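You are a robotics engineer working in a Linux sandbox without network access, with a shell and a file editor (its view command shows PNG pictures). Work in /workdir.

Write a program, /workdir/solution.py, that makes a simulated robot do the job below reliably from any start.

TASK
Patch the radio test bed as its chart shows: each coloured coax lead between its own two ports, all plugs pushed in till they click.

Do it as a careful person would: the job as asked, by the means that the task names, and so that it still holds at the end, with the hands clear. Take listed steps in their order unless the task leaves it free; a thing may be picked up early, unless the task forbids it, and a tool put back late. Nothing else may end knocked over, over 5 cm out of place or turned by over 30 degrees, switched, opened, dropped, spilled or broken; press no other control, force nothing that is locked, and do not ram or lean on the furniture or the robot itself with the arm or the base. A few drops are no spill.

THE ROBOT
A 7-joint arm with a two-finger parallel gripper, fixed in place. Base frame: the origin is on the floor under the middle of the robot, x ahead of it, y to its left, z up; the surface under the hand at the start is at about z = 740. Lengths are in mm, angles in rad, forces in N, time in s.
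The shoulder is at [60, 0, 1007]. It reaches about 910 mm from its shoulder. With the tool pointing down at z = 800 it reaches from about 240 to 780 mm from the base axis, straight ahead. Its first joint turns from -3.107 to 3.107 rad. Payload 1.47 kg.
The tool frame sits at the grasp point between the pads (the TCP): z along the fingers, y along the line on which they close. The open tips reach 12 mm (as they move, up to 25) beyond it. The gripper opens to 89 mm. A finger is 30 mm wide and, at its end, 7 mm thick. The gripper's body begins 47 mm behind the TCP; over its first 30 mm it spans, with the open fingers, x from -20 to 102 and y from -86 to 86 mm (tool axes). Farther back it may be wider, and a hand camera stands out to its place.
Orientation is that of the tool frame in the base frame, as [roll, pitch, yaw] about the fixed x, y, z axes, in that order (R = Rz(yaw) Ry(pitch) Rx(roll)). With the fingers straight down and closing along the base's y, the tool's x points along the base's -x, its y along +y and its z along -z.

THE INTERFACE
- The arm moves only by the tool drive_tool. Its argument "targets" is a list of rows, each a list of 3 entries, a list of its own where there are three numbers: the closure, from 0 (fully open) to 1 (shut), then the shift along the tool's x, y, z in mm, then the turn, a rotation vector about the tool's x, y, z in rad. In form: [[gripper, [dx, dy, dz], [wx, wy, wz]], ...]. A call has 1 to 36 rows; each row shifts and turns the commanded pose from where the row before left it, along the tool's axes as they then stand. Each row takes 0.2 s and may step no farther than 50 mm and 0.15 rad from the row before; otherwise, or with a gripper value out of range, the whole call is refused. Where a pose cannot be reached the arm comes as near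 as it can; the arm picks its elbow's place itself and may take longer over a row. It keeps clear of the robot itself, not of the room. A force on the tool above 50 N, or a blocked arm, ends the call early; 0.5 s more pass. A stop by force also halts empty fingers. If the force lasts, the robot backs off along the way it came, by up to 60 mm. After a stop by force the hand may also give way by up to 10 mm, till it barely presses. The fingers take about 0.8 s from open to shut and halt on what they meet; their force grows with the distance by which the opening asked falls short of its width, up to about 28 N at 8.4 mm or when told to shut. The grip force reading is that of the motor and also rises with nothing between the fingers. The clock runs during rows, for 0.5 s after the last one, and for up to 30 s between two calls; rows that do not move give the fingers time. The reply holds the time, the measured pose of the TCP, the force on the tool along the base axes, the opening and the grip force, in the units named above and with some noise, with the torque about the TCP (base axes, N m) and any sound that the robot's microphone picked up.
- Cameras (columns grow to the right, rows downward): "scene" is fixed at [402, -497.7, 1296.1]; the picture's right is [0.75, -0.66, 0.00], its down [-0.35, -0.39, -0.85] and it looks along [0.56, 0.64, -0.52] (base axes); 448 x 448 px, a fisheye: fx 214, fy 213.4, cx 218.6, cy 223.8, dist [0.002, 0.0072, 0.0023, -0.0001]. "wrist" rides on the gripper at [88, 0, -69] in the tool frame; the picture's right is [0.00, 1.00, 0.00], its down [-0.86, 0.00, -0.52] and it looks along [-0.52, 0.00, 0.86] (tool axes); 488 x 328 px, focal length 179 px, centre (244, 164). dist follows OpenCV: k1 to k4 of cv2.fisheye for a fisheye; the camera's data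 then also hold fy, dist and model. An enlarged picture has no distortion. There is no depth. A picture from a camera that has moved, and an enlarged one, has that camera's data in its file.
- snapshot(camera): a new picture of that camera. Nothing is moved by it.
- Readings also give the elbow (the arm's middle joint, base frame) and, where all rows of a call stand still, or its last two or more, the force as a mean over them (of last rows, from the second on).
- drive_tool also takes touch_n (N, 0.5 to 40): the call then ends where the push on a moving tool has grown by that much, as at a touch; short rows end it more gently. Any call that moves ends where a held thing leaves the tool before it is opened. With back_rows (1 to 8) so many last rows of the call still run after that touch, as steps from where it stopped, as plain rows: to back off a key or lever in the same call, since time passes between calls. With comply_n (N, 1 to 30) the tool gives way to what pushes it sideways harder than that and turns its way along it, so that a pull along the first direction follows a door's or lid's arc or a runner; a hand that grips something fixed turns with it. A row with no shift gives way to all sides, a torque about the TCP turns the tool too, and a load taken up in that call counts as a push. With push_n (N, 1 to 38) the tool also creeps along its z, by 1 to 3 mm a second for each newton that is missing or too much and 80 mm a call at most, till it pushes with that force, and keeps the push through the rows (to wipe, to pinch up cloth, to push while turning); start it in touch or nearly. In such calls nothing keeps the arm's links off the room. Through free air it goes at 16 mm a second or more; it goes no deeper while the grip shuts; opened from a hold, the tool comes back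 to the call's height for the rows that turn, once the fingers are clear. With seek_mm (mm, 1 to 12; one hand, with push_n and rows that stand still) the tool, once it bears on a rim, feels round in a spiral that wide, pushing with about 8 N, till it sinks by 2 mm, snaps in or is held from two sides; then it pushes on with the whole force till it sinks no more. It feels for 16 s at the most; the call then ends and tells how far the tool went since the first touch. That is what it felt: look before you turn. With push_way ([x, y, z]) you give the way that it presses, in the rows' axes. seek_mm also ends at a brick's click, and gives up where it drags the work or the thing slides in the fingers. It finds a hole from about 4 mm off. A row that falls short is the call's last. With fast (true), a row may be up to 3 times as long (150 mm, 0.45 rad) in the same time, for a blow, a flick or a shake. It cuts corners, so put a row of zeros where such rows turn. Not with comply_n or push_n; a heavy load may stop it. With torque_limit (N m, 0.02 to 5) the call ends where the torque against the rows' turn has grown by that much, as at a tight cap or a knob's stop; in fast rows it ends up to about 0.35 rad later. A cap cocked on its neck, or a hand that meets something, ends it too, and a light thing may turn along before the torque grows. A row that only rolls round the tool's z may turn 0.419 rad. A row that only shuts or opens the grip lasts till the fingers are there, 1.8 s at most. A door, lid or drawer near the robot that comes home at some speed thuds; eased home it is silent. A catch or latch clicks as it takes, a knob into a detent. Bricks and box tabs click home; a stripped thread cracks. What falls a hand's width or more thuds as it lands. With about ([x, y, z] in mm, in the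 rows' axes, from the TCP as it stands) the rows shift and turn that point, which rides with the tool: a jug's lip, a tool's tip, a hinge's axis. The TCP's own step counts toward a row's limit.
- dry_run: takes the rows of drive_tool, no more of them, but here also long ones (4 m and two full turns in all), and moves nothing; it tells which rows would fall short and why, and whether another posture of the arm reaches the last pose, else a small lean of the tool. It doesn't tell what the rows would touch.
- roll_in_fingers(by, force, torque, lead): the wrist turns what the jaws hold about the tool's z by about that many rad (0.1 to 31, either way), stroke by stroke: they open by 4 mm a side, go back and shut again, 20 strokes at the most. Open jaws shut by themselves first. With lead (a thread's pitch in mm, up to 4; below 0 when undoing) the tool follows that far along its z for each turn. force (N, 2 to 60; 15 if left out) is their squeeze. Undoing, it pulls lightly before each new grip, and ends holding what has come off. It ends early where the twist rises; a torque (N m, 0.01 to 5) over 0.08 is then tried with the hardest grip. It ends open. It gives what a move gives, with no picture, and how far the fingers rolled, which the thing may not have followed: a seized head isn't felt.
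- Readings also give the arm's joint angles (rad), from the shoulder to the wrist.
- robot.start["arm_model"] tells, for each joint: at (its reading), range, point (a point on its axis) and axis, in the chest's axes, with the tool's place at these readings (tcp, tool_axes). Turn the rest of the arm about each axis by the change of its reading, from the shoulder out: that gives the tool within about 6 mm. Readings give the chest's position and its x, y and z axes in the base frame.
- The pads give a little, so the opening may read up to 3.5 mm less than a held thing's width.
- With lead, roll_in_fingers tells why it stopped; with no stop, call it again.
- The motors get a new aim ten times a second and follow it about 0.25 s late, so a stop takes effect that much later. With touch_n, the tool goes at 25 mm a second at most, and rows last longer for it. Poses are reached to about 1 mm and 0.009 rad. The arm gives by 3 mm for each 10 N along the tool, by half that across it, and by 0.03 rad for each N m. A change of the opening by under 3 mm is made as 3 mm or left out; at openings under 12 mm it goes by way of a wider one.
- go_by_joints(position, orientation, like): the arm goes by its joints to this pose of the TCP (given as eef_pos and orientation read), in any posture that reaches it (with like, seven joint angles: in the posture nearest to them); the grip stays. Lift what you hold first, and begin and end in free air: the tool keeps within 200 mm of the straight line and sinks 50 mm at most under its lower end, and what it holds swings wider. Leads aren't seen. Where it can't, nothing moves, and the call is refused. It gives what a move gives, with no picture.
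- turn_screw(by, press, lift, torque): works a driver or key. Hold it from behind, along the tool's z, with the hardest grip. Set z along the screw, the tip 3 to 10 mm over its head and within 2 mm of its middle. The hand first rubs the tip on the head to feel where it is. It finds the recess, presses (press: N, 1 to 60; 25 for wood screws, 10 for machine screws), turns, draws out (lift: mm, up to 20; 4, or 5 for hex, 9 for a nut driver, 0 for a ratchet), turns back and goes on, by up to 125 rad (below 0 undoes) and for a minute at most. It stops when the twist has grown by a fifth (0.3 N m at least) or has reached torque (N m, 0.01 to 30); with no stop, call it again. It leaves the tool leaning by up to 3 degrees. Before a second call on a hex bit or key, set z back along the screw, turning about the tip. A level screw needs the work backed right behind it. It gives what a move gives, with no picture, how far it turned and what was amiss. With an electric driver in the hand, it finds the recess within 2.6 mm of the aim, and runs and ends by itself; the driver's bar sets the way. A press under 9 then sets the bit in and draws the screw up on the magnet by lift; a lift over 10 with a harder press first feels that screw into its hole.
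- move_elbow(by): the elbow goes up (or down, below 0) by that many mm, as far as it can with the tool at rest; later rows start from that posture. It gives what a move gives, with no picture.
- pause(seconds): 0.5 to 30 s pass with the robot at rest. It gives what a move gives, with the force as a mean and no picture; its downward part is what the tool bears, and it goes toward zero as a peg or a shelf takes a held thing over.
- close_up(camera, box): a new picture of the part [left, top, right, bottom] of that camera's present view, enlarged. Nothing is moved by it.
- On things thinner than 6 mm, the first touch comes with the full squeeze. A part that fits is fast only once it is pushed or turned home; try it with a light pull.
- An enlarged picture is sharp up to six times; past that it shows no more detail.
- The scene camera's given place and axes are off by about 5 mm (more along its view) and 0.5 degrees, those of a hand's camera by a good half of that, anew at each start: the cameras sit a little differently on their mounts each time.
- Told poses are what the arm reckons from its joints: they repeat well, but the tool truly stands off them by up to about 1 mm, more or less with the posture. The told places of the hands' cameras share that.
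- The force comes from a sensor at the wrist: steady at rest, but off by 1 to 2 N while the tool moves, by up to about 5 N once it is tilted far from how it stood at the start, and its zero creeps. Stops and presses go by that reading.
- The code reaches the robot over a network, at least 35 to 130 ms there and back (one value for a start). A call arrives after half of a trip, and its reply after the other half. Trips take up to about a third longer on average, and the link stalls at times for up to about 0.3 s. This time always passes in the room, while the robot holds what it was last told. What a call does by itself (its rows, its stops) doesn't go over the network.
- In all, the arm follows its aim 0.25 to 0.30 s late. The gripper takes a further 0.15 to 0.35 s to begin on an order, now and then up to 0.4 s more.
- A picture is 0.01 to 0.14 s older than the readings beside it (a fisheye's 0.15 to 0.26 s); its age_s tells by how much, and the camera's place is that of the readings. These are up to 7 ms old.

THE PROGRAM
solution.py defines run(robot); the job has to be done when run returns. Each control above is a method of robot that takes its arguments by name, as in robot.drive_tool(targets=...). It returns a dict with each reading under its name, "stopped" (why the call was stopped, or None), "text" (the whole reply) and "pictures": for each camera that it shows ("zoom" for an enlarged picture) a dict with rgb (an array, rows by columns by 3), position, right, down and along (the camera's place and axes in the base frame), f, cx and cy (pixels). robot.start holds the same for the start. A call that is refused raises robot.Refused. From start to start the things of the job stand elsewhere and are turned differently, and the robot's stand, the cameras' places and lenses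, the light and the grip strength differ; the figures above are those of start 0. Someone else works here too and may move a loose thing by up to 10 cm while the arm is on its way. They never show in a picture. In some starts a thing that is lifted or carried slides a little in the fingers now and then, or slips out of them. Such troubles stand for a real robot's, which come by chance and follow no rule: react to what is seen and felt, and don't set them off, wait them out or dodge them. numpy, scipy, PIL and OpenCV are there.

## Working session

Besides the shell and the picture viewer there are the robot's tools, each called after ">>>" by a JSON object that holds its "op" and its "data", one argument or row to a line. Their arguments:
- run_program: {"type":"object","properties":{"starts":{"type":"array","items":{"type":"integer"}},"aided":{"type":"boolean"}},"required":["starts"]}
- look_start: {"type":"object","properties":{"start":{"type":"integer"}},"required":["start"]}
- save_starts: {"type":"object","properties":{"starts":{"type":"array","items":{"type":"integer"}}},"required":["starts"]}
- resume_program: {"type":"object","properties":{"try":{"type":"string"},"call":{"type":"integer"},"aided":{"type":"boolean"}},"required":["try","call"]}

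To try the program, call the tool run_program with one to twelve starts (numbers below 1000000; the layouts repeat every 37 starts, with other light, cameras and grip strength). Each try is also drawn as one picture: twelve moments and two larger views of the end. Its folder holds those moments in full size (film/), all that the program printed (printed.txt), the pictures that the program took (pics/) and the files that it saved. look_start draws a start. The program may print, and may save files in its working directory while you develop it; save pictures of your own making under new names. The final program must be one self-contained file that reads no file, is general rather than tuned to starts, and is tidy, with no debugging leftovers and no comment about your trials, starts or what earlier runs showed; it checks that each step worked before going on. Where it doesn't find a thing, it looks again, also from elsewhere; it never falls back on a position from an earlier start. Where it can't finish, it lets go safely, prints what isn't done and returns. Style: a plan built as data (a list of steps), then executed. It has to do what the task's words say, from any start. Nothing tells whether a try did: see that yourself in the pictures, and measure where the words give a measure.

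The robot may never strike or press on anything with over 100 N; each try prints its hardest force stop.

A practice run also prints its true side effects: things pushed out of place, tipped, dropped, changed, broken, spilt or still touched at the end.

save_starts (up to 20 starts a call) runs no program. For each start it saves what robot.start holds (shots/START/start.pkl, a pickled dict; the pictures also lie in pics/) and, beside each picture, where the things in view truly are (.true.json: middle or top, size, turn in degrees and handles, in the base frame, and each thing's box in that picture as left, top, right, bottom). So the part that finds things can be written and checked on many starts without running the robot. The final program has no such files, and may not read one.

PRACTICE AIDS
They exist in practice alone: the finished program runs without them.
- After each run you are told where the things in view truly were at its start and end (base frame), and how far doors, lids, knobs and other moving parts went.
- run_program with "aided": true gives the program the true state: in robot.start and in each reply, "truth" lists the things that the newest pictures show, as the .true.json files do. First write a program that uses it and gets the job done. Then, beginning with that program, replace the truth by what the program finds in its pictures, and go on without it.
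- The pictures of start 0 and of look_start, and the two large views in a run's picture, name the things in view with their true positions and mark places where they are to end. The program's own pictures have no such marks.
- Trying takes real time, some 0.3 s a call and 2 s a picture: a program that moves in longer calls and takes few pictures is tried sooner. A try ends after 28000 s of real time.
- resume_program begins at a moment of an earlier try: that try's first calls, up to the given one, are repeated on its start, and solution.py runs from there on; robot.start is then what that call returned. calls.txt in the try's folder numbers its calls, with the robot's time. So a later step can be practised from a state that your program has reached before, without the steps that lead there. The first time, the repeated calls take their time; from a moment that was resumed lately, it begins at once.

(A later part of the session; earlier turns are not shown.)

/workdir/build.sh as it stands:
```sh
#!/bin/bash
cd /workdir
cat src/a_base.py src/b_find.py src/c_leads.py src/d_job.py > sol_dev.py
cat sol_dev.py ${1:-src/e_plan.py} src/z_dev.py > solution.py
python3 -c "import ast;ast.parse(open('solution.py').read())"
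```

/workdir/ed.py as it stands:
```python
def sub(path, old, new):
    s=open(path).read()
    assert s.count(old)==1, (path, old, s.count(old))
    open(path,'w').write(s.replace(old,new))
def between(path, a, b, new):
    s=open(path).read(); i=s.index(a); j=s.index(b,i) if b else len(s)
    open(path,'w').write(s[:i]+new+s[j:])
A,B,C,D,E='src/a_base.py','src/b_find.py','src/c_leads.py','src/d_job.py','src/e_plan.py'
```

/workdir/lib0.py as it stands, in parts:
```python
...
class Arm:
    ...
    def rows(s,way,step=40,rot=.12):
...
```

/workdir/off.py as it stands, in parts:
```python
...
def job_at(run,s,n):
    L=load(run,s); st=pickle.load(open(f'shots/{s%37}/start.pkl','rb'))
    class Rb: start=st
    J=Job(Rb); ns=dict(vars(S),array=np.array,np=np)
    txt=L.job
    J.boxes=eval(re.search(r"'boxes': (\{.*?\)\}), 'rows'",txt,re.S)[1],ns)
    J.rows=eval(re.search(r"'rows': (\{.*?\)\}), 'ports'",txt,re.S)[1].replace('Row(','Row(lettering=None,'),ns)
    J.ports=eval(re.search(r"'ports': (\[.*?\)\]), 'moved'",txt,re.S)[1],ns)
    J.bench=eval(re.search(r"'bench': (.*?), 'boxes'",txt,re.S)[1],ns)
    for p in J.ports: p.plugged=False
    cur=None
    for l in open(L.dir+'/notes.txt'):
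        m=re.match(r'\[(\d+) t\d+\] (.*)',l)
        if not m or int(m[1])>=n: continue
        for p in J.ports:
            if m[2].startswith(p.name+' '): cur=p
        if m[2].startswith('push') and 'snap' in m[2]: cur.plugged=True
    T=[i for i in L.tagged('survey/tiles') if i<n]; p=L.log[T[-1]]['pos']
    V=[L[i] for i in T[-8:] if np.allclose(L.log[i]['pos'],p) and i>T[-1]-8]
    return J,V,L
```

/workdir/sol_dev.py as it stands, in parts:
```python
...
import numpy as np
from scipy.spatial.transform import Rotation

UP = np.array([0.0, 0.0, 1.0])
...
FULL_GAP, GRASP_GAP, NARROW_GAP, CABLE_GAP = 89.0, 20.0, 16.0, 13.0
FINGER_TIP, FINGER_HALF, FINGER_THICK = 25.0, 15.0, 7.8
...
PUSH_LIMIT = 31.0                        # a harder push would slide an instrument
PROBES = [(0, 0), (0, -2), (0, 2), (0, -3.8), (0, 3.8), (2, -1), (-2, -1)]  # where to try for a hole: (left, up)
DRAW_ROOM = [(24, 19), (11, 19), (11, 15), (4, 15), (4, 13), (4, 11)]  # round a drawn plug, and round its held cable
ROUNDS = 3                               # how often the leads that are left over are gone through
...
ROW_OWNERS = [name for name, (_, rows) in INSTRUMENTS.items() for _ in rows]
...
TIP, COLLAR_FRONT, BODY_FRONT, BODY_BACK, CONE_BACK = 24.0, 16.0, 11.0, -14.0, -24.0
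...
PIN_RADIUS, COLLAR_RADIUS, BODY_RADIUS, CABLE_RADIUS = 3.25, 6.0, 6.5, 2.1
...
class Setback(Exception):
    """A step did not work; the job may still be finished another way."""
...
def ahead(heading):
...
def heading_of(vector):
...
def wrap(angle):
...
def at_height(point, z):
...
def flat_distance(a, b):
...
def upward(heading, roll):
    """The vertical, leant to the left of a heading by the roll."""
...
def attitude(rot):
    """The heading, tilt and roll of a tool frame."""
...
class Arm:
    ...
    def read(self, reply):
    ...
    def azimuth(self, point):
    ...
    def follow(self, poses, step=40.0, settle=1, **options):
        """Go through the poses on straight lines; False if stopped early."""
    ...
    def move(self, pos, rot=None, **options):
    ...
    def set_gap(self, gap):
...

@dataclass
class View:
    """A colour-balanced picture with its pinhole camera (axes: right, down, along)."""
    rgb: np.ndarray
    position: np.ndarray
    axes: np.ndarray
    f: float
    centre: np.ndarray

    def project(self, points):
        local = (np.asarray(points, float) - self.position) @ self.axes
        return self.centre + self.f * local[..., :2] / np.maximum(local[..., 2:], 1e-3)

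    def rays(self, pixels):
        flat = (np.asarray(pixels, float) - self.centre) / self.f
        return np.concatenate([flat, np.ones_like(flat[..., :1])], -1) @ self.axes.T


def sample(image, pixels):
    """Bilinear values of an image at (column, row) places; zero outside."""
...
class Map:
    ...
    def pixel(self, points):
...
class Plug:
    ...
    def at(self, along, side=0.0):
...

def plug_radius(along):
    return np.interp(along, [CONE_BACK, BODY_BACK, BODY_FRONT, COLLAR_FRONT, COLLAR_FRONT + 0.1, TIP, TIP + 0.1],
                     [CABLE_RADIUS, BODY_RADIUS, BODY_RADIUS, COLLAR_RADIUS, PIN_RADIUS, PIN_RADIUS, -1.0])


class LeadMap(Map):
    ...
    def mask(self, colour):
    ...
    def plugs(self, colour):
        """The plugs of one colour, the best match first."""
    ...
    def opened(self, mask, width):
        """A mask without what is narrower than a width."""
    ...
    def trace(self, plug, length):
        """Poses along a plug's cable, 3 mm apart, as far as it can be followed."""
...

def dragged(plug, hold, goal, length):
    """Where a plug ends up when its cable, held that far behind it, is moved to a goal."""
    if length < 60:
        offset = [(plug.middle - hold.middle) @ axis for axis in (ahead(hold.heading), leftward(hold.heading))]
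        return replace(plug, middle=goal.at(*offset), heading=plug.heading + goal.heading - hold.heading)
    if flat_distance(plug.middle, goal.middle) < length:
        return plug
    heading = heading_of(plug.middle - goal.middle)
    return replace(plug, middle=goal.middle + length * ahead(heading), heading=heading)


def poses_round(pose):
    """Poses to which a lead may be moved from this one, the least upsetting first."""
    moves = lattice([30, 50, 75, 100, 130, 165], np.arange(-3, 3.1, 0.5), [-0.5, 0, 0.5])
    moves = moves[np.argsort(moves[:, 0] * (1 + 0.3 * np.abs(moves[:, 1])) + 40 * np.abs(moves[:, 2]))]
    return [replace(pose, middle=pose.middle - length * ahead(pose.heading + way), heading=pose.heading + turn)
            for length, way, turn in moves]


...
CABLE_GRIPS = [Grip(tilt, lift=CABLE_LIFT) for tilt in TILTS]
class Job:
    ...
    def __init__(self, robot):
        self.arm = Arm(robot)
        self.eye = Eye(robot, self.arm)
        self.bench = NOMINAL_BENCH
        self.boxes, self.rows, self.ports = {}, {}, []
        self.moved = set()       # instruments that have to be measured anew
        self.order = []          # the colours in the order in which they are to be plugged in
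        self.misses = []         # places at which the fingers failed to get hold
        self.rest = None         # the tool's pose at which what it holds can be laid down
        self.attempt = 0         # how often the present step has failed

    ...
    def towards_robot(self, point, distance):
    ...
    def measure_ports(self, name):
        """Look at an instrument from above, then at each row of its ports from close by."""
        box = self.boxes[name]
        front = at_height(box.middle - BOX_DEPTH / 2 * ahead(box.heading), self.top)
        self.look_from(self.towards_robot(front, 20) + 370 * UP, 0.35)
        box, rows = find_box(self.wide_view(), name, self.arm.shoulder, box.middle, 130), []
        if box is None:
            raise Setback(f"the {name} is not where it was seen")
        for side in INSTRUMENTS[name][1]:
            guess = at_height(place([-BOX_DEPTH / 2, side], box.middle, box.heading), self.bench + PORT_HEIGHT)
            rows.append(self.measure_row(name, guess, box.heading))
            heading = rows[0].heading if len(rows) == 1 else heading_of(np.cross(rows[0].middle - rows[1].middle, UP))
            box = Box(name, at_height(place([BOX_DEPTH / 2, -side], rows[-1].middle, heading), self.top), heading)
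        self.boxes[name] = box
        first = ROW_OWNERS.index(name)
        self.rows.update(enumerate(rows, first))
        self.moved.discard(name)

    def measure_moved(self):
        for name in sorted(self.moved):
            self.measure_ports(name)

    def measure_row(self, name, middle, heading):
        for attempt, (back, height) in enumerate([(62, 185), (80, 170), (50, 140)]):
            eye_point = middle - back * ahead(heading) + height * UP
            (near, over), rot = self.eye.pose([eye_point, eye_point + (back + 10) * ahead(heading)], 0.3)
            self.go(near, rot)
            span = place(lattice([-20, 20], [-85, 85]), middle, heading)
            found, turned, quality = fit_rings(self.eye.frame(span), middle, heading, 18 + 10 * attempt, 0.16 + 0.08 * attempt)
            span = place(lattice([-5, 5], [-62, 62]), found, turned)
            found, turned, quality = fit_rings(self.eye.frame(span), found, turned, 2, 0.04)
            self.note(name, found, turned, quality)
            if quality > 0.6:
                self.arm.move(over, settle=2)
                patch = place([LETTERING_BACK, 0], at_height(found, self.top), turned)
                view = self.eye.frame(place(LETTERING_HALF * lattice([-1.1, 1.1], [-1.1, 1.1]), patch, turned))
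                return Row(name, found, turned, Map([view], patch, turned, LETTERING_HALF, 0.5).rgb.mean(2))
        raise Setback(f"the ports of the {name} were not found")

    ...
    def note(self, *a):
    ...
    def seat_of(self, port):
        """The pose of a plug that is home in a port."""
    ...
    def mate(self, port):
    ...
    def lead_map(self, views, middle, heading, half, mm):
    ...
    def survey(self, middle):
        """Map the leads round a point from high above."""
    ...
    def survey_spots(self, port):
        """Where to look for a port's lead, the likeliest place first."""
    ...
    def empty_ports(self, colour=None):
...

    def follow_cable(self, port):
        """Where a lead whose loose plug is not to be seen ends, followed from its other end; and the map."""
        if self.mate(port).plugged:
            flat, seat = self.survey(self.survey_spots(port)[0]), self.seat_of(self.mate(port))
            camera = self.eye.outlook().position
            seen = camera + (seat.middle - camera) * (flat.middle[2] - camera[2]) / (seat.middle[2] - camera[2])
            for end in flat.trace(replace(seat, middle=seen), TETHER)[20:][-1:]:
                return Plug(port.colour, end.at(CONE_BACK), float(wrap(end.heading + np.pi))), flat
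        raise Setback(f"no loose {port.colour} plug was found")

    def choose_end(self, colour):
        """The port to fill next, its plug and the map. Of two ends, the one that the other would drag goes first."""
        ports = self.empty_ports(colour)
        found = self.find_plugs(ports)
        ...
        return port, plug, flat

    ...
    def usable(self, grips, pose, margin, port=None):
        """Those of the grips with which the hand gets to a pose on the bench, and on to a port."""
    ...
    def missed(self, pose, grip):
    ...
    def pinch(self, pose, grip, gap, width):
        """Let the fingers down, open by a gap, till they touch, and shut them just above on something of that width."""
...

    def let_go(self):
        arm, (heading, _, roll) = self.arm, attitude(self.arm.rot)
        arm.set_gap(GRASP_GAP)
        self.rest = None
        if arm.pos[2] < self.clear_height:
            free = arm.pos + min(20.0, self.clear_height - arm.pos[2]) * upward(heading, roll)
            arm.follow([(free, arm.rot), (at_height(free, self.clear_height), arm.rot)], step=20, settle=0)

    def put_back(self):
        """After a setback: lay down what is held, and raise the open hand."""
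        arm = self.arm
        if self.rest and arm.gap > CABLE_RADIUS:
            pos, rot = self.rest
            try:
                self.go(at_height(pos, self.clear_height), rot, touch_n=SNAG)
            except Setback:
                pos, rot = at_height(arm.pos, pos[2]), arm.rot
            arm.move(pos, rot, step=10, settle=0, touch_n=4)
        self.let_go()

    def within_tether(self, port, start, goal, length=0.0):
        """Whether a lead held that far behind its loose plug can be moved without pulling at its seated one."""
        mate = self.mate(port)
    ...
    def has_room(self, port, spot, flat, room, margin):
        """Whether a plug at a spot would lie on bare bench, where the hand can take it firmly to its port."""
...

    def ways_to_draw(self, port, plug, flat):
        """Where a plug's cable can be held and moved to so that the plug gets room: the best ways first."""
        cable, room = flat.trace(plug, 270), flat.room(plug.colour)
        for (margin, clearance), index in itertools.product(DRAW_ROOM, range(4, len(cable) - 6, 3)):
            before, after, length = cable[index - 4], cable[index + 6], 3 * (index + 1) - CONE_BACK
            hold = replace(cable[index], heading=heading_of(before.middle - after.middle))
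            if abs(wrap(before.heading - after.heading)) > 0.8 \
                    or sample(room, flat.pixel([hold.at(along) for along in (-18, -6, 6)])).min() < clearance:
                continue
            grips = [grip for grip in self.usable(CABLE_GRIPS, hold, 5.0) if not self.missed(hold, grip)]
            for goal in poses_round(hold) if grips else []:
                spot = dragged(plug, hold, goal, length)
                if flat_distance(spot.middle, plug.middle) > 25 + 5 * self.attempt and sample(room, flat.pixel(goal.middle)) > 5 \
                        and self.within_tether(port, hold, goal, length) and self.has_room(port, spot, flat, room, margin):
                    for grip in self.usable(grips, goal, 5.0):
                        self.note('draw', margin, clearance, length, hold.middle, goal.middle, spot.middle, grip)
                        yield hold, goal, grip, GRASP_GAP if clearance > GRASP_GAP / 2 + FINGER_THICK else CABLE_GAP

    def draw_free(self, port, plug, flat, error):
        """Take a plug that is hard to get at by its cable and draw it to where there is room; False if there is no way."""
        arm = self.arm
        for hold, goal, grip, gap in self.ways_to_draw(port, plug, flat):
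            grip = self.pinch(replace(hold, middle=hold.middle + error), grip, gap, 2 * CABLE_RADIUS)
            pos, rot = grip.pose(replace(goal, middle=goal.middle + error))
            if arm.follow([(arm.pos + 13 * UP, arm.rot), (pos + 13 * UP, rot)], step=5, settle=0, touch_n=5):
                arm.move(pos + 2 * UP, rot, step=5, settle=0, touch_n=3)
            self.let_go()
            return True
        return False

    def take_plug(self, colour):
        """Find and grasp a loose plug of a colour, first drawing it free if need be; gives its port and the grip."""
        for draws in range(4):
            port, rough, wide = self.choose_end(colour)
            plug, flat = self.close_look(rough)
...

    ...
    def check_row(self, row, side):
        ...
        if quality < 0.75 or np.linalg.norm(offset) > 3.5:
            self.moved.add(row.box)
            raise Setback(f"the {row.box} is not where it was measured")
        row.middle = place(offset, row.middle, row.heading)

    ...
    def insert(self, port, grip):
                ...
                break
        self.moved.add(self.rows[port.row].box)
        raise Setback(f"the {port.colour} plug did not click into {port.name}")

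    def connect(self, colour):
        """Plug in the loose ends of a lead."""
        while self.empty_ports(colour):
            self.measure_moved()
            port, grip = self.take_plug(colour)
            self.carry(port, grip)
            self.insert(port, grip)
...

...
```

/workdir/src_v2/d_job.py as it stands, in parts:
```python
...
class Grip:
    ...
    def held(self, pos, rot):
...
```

View /workdir/v/a.png

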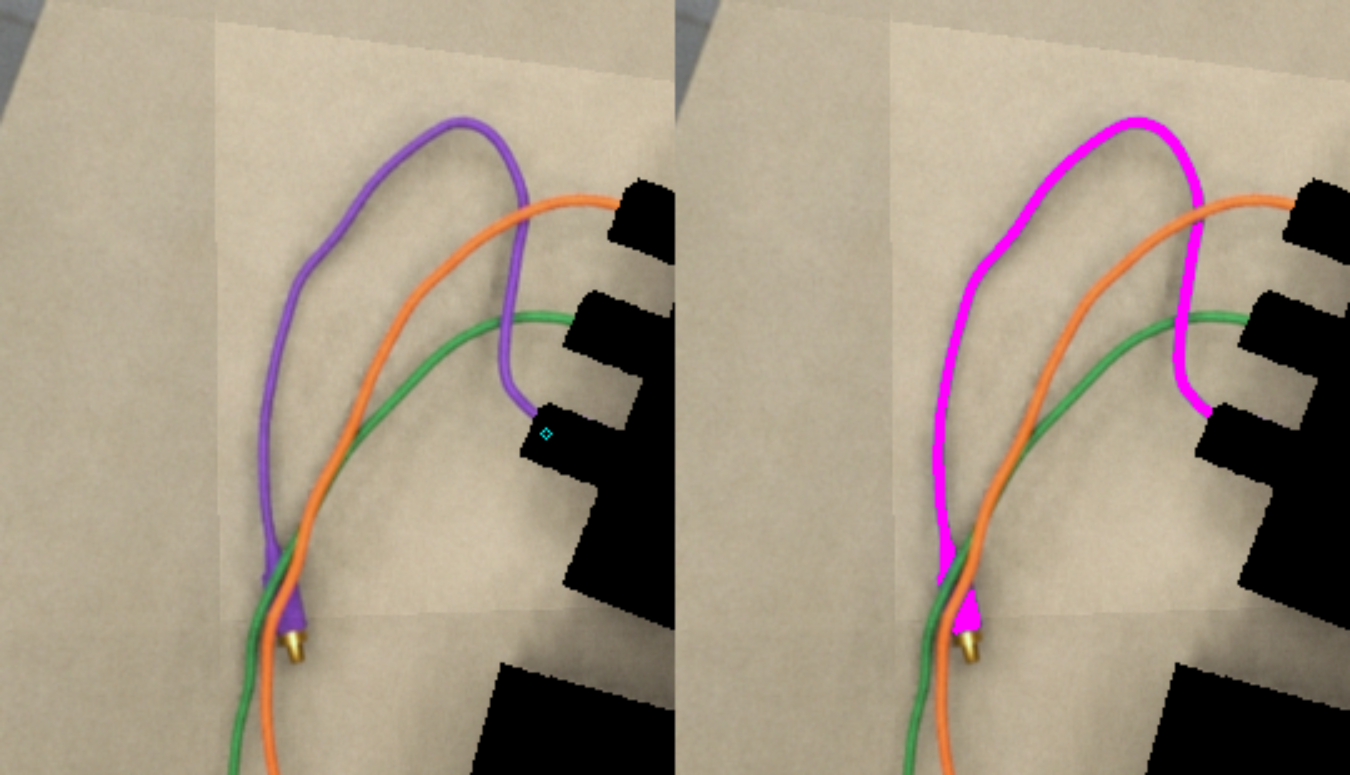

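```bash
cd /workdir && python3 - <<'E'
from ed import *
between(D,"    def ways_to_draw(self","    def take_plug(self",'''    def ways_to_draw(self, port, plug, flat):
        """Where a plug's cable can be held and moved to so that the plug gets room.

        Ways come first that hold it close to the plug and leave much room round both."""
        room = flat.room(plug.colour)
        options = sorted(itertools.product(flat.holds(plug, room), (24, 11, 4)),
                         key=lambda pair: pair[0].length / 40 + max(19 - pair[0].room, 0) / 2 + 24 / pair[1])
        for hold, margin in options:
            grips = [grip for grip in self.usable(CABLE_GRIPS, hold.pose, 5.0) if not self.missed(hold.pose, grip)]
            for goal in poses_round(hold.pose) if grips else []:
                spot = hold.drag(plug, goal)
                if flat_distance(spot.middle, plug.middle) > 25 + 5 * self.attempt and sample(room, flat.pixel(goal.middle)) > 5 \\
                        and self.within_tether(port, hold.pose, goal, hold.length) and self.has_room(port, spot, flat, room, margin):
                    for grip in self.usable(grips, goal, 5.0):
                        self.note('draw', margin, hold.room, hold.length, hold.pose.middle, goal.middle, spot.middle, grip)
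                        yield hold, goal, grip

    def draw_free(self, port, plug, flat, error):
        """Take a plug that is hard to get at by its cable and draw it to where there is room; False if there is no way."""
        arm = self.arm
        for hold, goal, grip in self.ways_to_draw(port, plug, flat):
            gap = GRASP_GAP if hold.room > GRASP_GAP / 2 + FINGER_THICK + 1 else CABLE_GAP
            grip = self.pinch(replace(hold.pose, middle=hold.pose.middle + error), grip, gap, 2 * CABLE_RADIUS)
            start, (pos, rot) = arm.pos, grip.pose(replace(goal, middle=goal.middle + error))
            if arm.follow([(start + 13 * UP, arm.rot), (pos + 13 * UP, rot)], step=5, settle=0, touch_n=5):
                arm.move(pos + 2 * UP, rot, step=5, settle=0, touch_n=3)
            arm.set_gap(GRASP_GAP)
            arm.move(arm.pos + 8 * ahead(heading_of(start - pos)), step=5, settle=0, touch_n=3)
            self.let_go()
            self.shake_off()
            return True
        return False

''')
between(D,"    def let_go(self):","    def put_back(self",'''    def let_go(self):
        """Open the fingers and raise them clear."""
        arm, (heading, _, roll) = self.arm, attitude(self.arm.rot)
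        arm.set_gap(GRASP_GAP)
        self.rest = None
        if arm.pos[2] < self.clear_height:
            free = arm.pos + min(20.0, self.clear_height - arm.pos[2]) * upward(heading, roll)
            if not arm.follow([(free, arm.rot), (at_height(free, self.clear_height), arm.rot)], step=10, settle=0, touch_n=6):
                self.shake_off()

    def shake_off(self):
        """Open the hand wide and raise it gently, so that a cable that has looped round a finger drops off."""
        arm, low = self.arm, self.arm.pos
        for gap in (50.0, FULL_GAP):
            arm.set_gap(gap if low[2] > self.clear_height - 25 else gap / 2)
            if arm.move(self.towards_robot(at_height(low, self.clear_height + 70), 10), step=10, settle=0, touch_n=3):
                break
            self.note('hooked', arm.pos, arm.force)
            arm.move(low, step=10, settle=0, touch_n=3)
        arm.set_gap(GRASP_GAP)

''')
between(D,"    def follow_cable(self","    def choose_end(self",'''    def follow_cable(self, port):
        """A plug that is hidden under other leads, found by its cable from the seated end; and the map."""
        if self.mate(port).plugged:
            flat = self.survey(self.survey_spots(port)[0])
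            plug = flat.far_end(self.seat_of(self.mate(port)))
            if plug:
                return plug, flat
        raise Setback(f"no loose {port.colour} plug was found")

''')
between(C,"\n\ndef dragged(","def poses_round",'''
    def holds(self, plug, room):
        """The places at which a plug's cable is straight and free enough to be held."""
        cable = self.trace(plug, 270)
        for index in range(4, len(cable) - 6, 3):
            before, after = cable[index - 4], cable[index + 6]
            pose = replace(cable[index], heading=heading_of(before.middle - after.middle))
            least = float(sample(room, self.pixel([pose.at(along) for along in (-18, -6, 6)])).min())
            if abs(wrap(before.heading - after.heading)) < 0.8 and least > FINGER_THICK + 3:
                yield Hold(pose, 3 * (index + 1) - CONE_BACK, least)

    def far_end(self, plug):
        """The pose of the other plug of a plug's lead, judged by where the cable ends; or None."""
        points = self.points()[::2, ::2][self.opened(self.mask(plug.colour), 2)[::2, ::2] > 0]
        points = points[np.argsort(np.linalg.norm(points - plug.at(CONE_BACK), axis=1))[:2500]]
        if not len(points) or flat_distance(points[0], plug.middle) > 70:
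            return None
        gaps = cdist(points, points)
        along = np.nan_to_num(dijkstra(gaps * (gaps < 22), indices=0), posinf=0.0)
        end, last = np.argmax(along), along.max()
        tip, tail = (points[(last - along <= far) & (last - along >= near) & (gaps[end] <= far)] for near, far in ((0, 5), (25, 50)))
        if last < 150 or not len(tail):
            return None
        heading = heading_of(tip.mean(0) - tail.mean(0))
        return Plug(plug.colour, tip.mean(0) - (BODY_FRONT - 2) * ahead(heading), heading)


''')
sub(C,'''def plug_radius(along):''','''@dataclass
class Hold:
    """A place on a cable, with the length of cable from there to its plug and the room round it."""
    pose: Plug
    length: float
    room: float

    def drag(self, plug, goal):
        """Where the plug ends up when the cable is held here and moved to a goal."""
        if self.length < 60:
            offset = [(plug.middle - self.pose.middle) @ axis(self.pose.heading) for axis in (ahead, leftward)]
            return replace(plug, middle=goal.at(*offset), heading=plug.heading + goal.heading - self.pose.heading)
        if flat_distance(plug.middle, goal.middle) < self.length:
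            return plug
        heading = heading_of(plug.middle - goal.middle)
        return replace(plug, middle=goal.middle + self.length * ahead(heading), heading=heading)


def plug_radius(along):''')
sub(A,"from scipy.spatial.transform import Rotation","from scipy.sparse.csgraph import dijkstra\nfrom scipy.spatial.distance import cdist\nfrom scipy.spatial.transform import Rotation")
between(A,"DRAW_ROOM","ROUNDS","")
between(A,"PROBES =","ROUNDS",'''PROBES = [(0, 0), (0, -2), (1.75, 1), (-1.75, 1), (1.75, -1), (-1.75, -1), (0, 2), (0, -4), (0, 4)]  # (left, up) of a hole
''')
# re-measure after any failure instead of keeping a set
sub(D,"        self.moved = set()       # instruments that have to be measured anew\n","")
sub(D,"        self.moved.discard(name)\n","")
between(D,"    def measure_moved(self):","    def measure_row(self","")
sub(D,"            self.moved.add(row.box)\n","")
sub(D,"        self.moved.add(self.rows[port.row].box)\n","")
sub(D,'''        """Plug in the loose ends of a lead."""
        while self.empty_ports(colour):
            self.measure_moved()
''','''        """Plug in the loose ends of a lead. After a failure its instruments are measured anew first."""
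        for port in self.ports:
            if self.attempt and port.colour == colour:
                self.measure_ports(ROW_OWNERS[port.row])
        while self.empty_ports(colour):
''')
sub(D,'''        self.measure_moved()
        row = self.rows[index]
''','''        if self.attempt:
            self.measure_ports(ROW_OWNERS[index])
        row = self.rows[index]
''')
E
./build.sh; cat > t25.py <<'E'
from off import *
import glob,time
J,V,L=job_at(20,44,236); cam=V[0].position
f=J.lead_map(V,cam,J.arm.azimuth(cam),(250,460),1.0); port=J.empty_ports('purple')[0]
t=time.time(); e=f.far_end(J.seat_of(J.mate(port))); print(e,len(f.trace(e,270)),time.time()-t)
J.note=lambda *a:print('    new',*[np.round(x[:2]) if isinstance(x,np.ndarray) else x for x in a[1:-1]])
next(J.ways_to_draw(port,e,f),None)
for d in sorted(glob.glob('runs/019*')+glob.glob('runs/020*')):
    run,s=int(d[5:8]),int(d.split('start')[1]); N=open(d+'/notes.txt').read().split('\n')
    for k,l in enumerate(N):
        if '] draw' not in l: continue
        n=int(l[1:l.index(' ')]); m=re.search(r'\] (\S+ \S+) (\w+) (\[.*?\])',N[k-1])
        J,V,L=job_at(run,s,n); port=next(p for p in J.ports if p.name==m[1]); pos=np.array(eval(m[3]))
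        f=J.lead_map(V,pos,0.0,(380,380),1.0); P=[p for p in f.plugs(m[2]) if flat_distance(p.middle,pos)<20]
        fe=f.far_end(J.seat_of(J.mate(port))) if J.mate(port).plugged else None
        print(run,s,re.sub(r'(\d)\.\d+',r'\1',l[:l.index('Grip')]),'' if fe is None else 'far_end err %.0f %.2f'%(flat_distance(fe.middle,pos),wrap(fe.heading-P[0].heading) if P else 9))
        J.note=lambda *a:print('    new',*[np.round(x[:2]) if isinstance(x,np.ndarray) else round(x) for x in a[1:-1]])
        if P: next(J.ways_to_draw(port,P[0],f),None)
E
python3 t25.py
```

```text
Plug(colour='purple', middle=array([439.59837576, 206.5058286 , 746.7       ]), heading=1.7001924219334137, roll=0.0) 90 0.03394269943237305
    new 24 20.6059627532959 57.0 [452. 151.] [450. 121.] [413. 164.]
19 1 [61 t94] draw 24 20 120 [736, 164, 748] [623, 100, 748] [734, 145, 748]  
    new 24 21 111 [745. 165.] [743.   0.] [797.  97.]
19 1 [113 t358] draw 24 20 111 [244, 395, 748] [206, 459, 748] [297, 395, 748]  far_end err 3 -0.14
    new 24 20 111 [245. 395.] [206. 460.] [297. 396.]
19 14 [143 t517] draw 11 13 75 [340, 280, 746] [463, 170, 746] [428, 237, 746]  
    new 24 14 84 [339. 272.] [471. 173.] [429. 246.]
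19 18 [46 t73] draw 24 20 48 [122, 680, 746] [126, 580, 746] [130, 628, 746]  
    new 24 23 48 [123. 680.] [126. 605.] [107. 648.]
19 18 [134 t512] draw 24 20 48 [212, 407, 746] [145, 374, 746] [183, 402, 746]  far_end err 13 -0.01
    new 24 25 48 [212. 407.] [144. 375.] [183. 403.]
19 20 [40 t73] draw 24 20 111 [748, 38, 747] [697, 93, 747] [799, 48, 747]  
    new 24 22 111 [748.  38.] [698.  93.] [800.  49.]
19 20 [56 t148] draw 24 20 39 [604, 267, 747] [594, 218, 747] [604, 256, 747]  far_end err 1 0.12
    new 24 35 39 [604. 267.] [595. 218.] [604. 256.]
19 20 [198 t617] draw 24 20 75 [280, 402, 747] [410, 401, 747] [348, 442, 747]  far_end err 168 1.93
19 23 [52 t83] draw 24 20 39 [796, 78, 746] [696, 73, 746] [735, 79, 746]  
    new 24 28 39 [797.  79.] [697.  74.] [735.  80.]
19 23 [128 t437] draw 24 20 39 [481, 256, 746] [468, 229, 746] [471, 268, 746]  far_end err 3 -0.12
    new 24 26 39 [482. 257.] [469. 230.] [471. 269.]
20 119 [72 t173] draw 24 19 111 [447, -450, 746] [357, -493, 746] [466, -518, 746]  
    new 24 30 111 [ 448. -450.] [ 358. -494.] [ 466. -519.]
20 119 [118 t356] draw 24 19 48 [408, 47, 746] [359, 57, 746] [400, 31, 746]  far_end err 11 0.00
    new 24 24 48 [409.  47.] [360.  57.] [401.  32.]
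20 270 [72 t189] draw 24 19 39 [502, -421, 746] [459, -395, 746] [494, -413, 746]  
    new 24 30 39 [ 502. -422.] [ 460. -395.] [ 494. -414.]
20 308 [110 t333] draw 24 19 39 [346, 427, 746] [312, 390, 746] [348, 407, 746]  far_end err 5 -0.09
    new 24 21 39 [347. 428.] [313. 391.] [349. 407.]
20 346 [86 t306] draw 24 19 201 [509, 33, 746] [571, -44, 746] [529, 152, 746]  far_end err 4 -0.08
20 346 [93 t338] draw 24 19 75 [494, 42, 746] [497, -57, 746] [505, 17, 746]  far_end err 2 0.14
    new 24 20 75 [495.  43.] [498. -57.] [506.  17.]
20 385 [104 t414] draw 24 19 39 [405, 142, 746] [393, 115, 746] [394, 153, 746]  far_end err 1 0.09
    new 24 30 39 [405. 143.] [394. 115.] [395. 154.]
20 428 [61 t96] draw 11 19 174 [732, 125, 746] [587, 46, 746] [757, 84, 746]  
20 428 [100 t231] draw 24 19 111 [235, 634, 746] [135, 625, 746] [216, 701, 746]  
    new 24 19 102 [236. 643.] [136. 641.] [215. 705.]
20 43 [103 t380] draw 24 19 75 [361, 424, 747] [287, 531, 747] [356, 502, 747]  far_end err 2 -0.13
    new 24 24 75 [361. 424.] [287. 531.] [356. 502.]
20 44 [85 t334] draw 11 19 192 [402, 135, 746] [566, 116, 746] [420, 240, 746]  far_end err 1 0.14
    new 11 21 147 [362. 154.] [397.  87.] [375. 232.]
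20 444 [57 t93] draw 24 19 66 [81, 686, 746] [43, 621, 746] [66, 682, 746]  
    new 24 34 66 [ 81. 686.] [ 44. 621.] [ 67. 683.]
20 79 [81 t177] draw 24 19 66 [751, 29, 747] [694, -19, 747] [751, 14, 747]  
    new 24 33 66 [751.  29.] [695. -20.] [751.  14.]
20 79 [201 t691] draw 11 19 66 [156, 410, 747] [228, 262, 747] [211, 325, 747]  far_end err 2 0.08
    new 24 17 57 [157. 419.] [154. 390.] [142. 445.]
```

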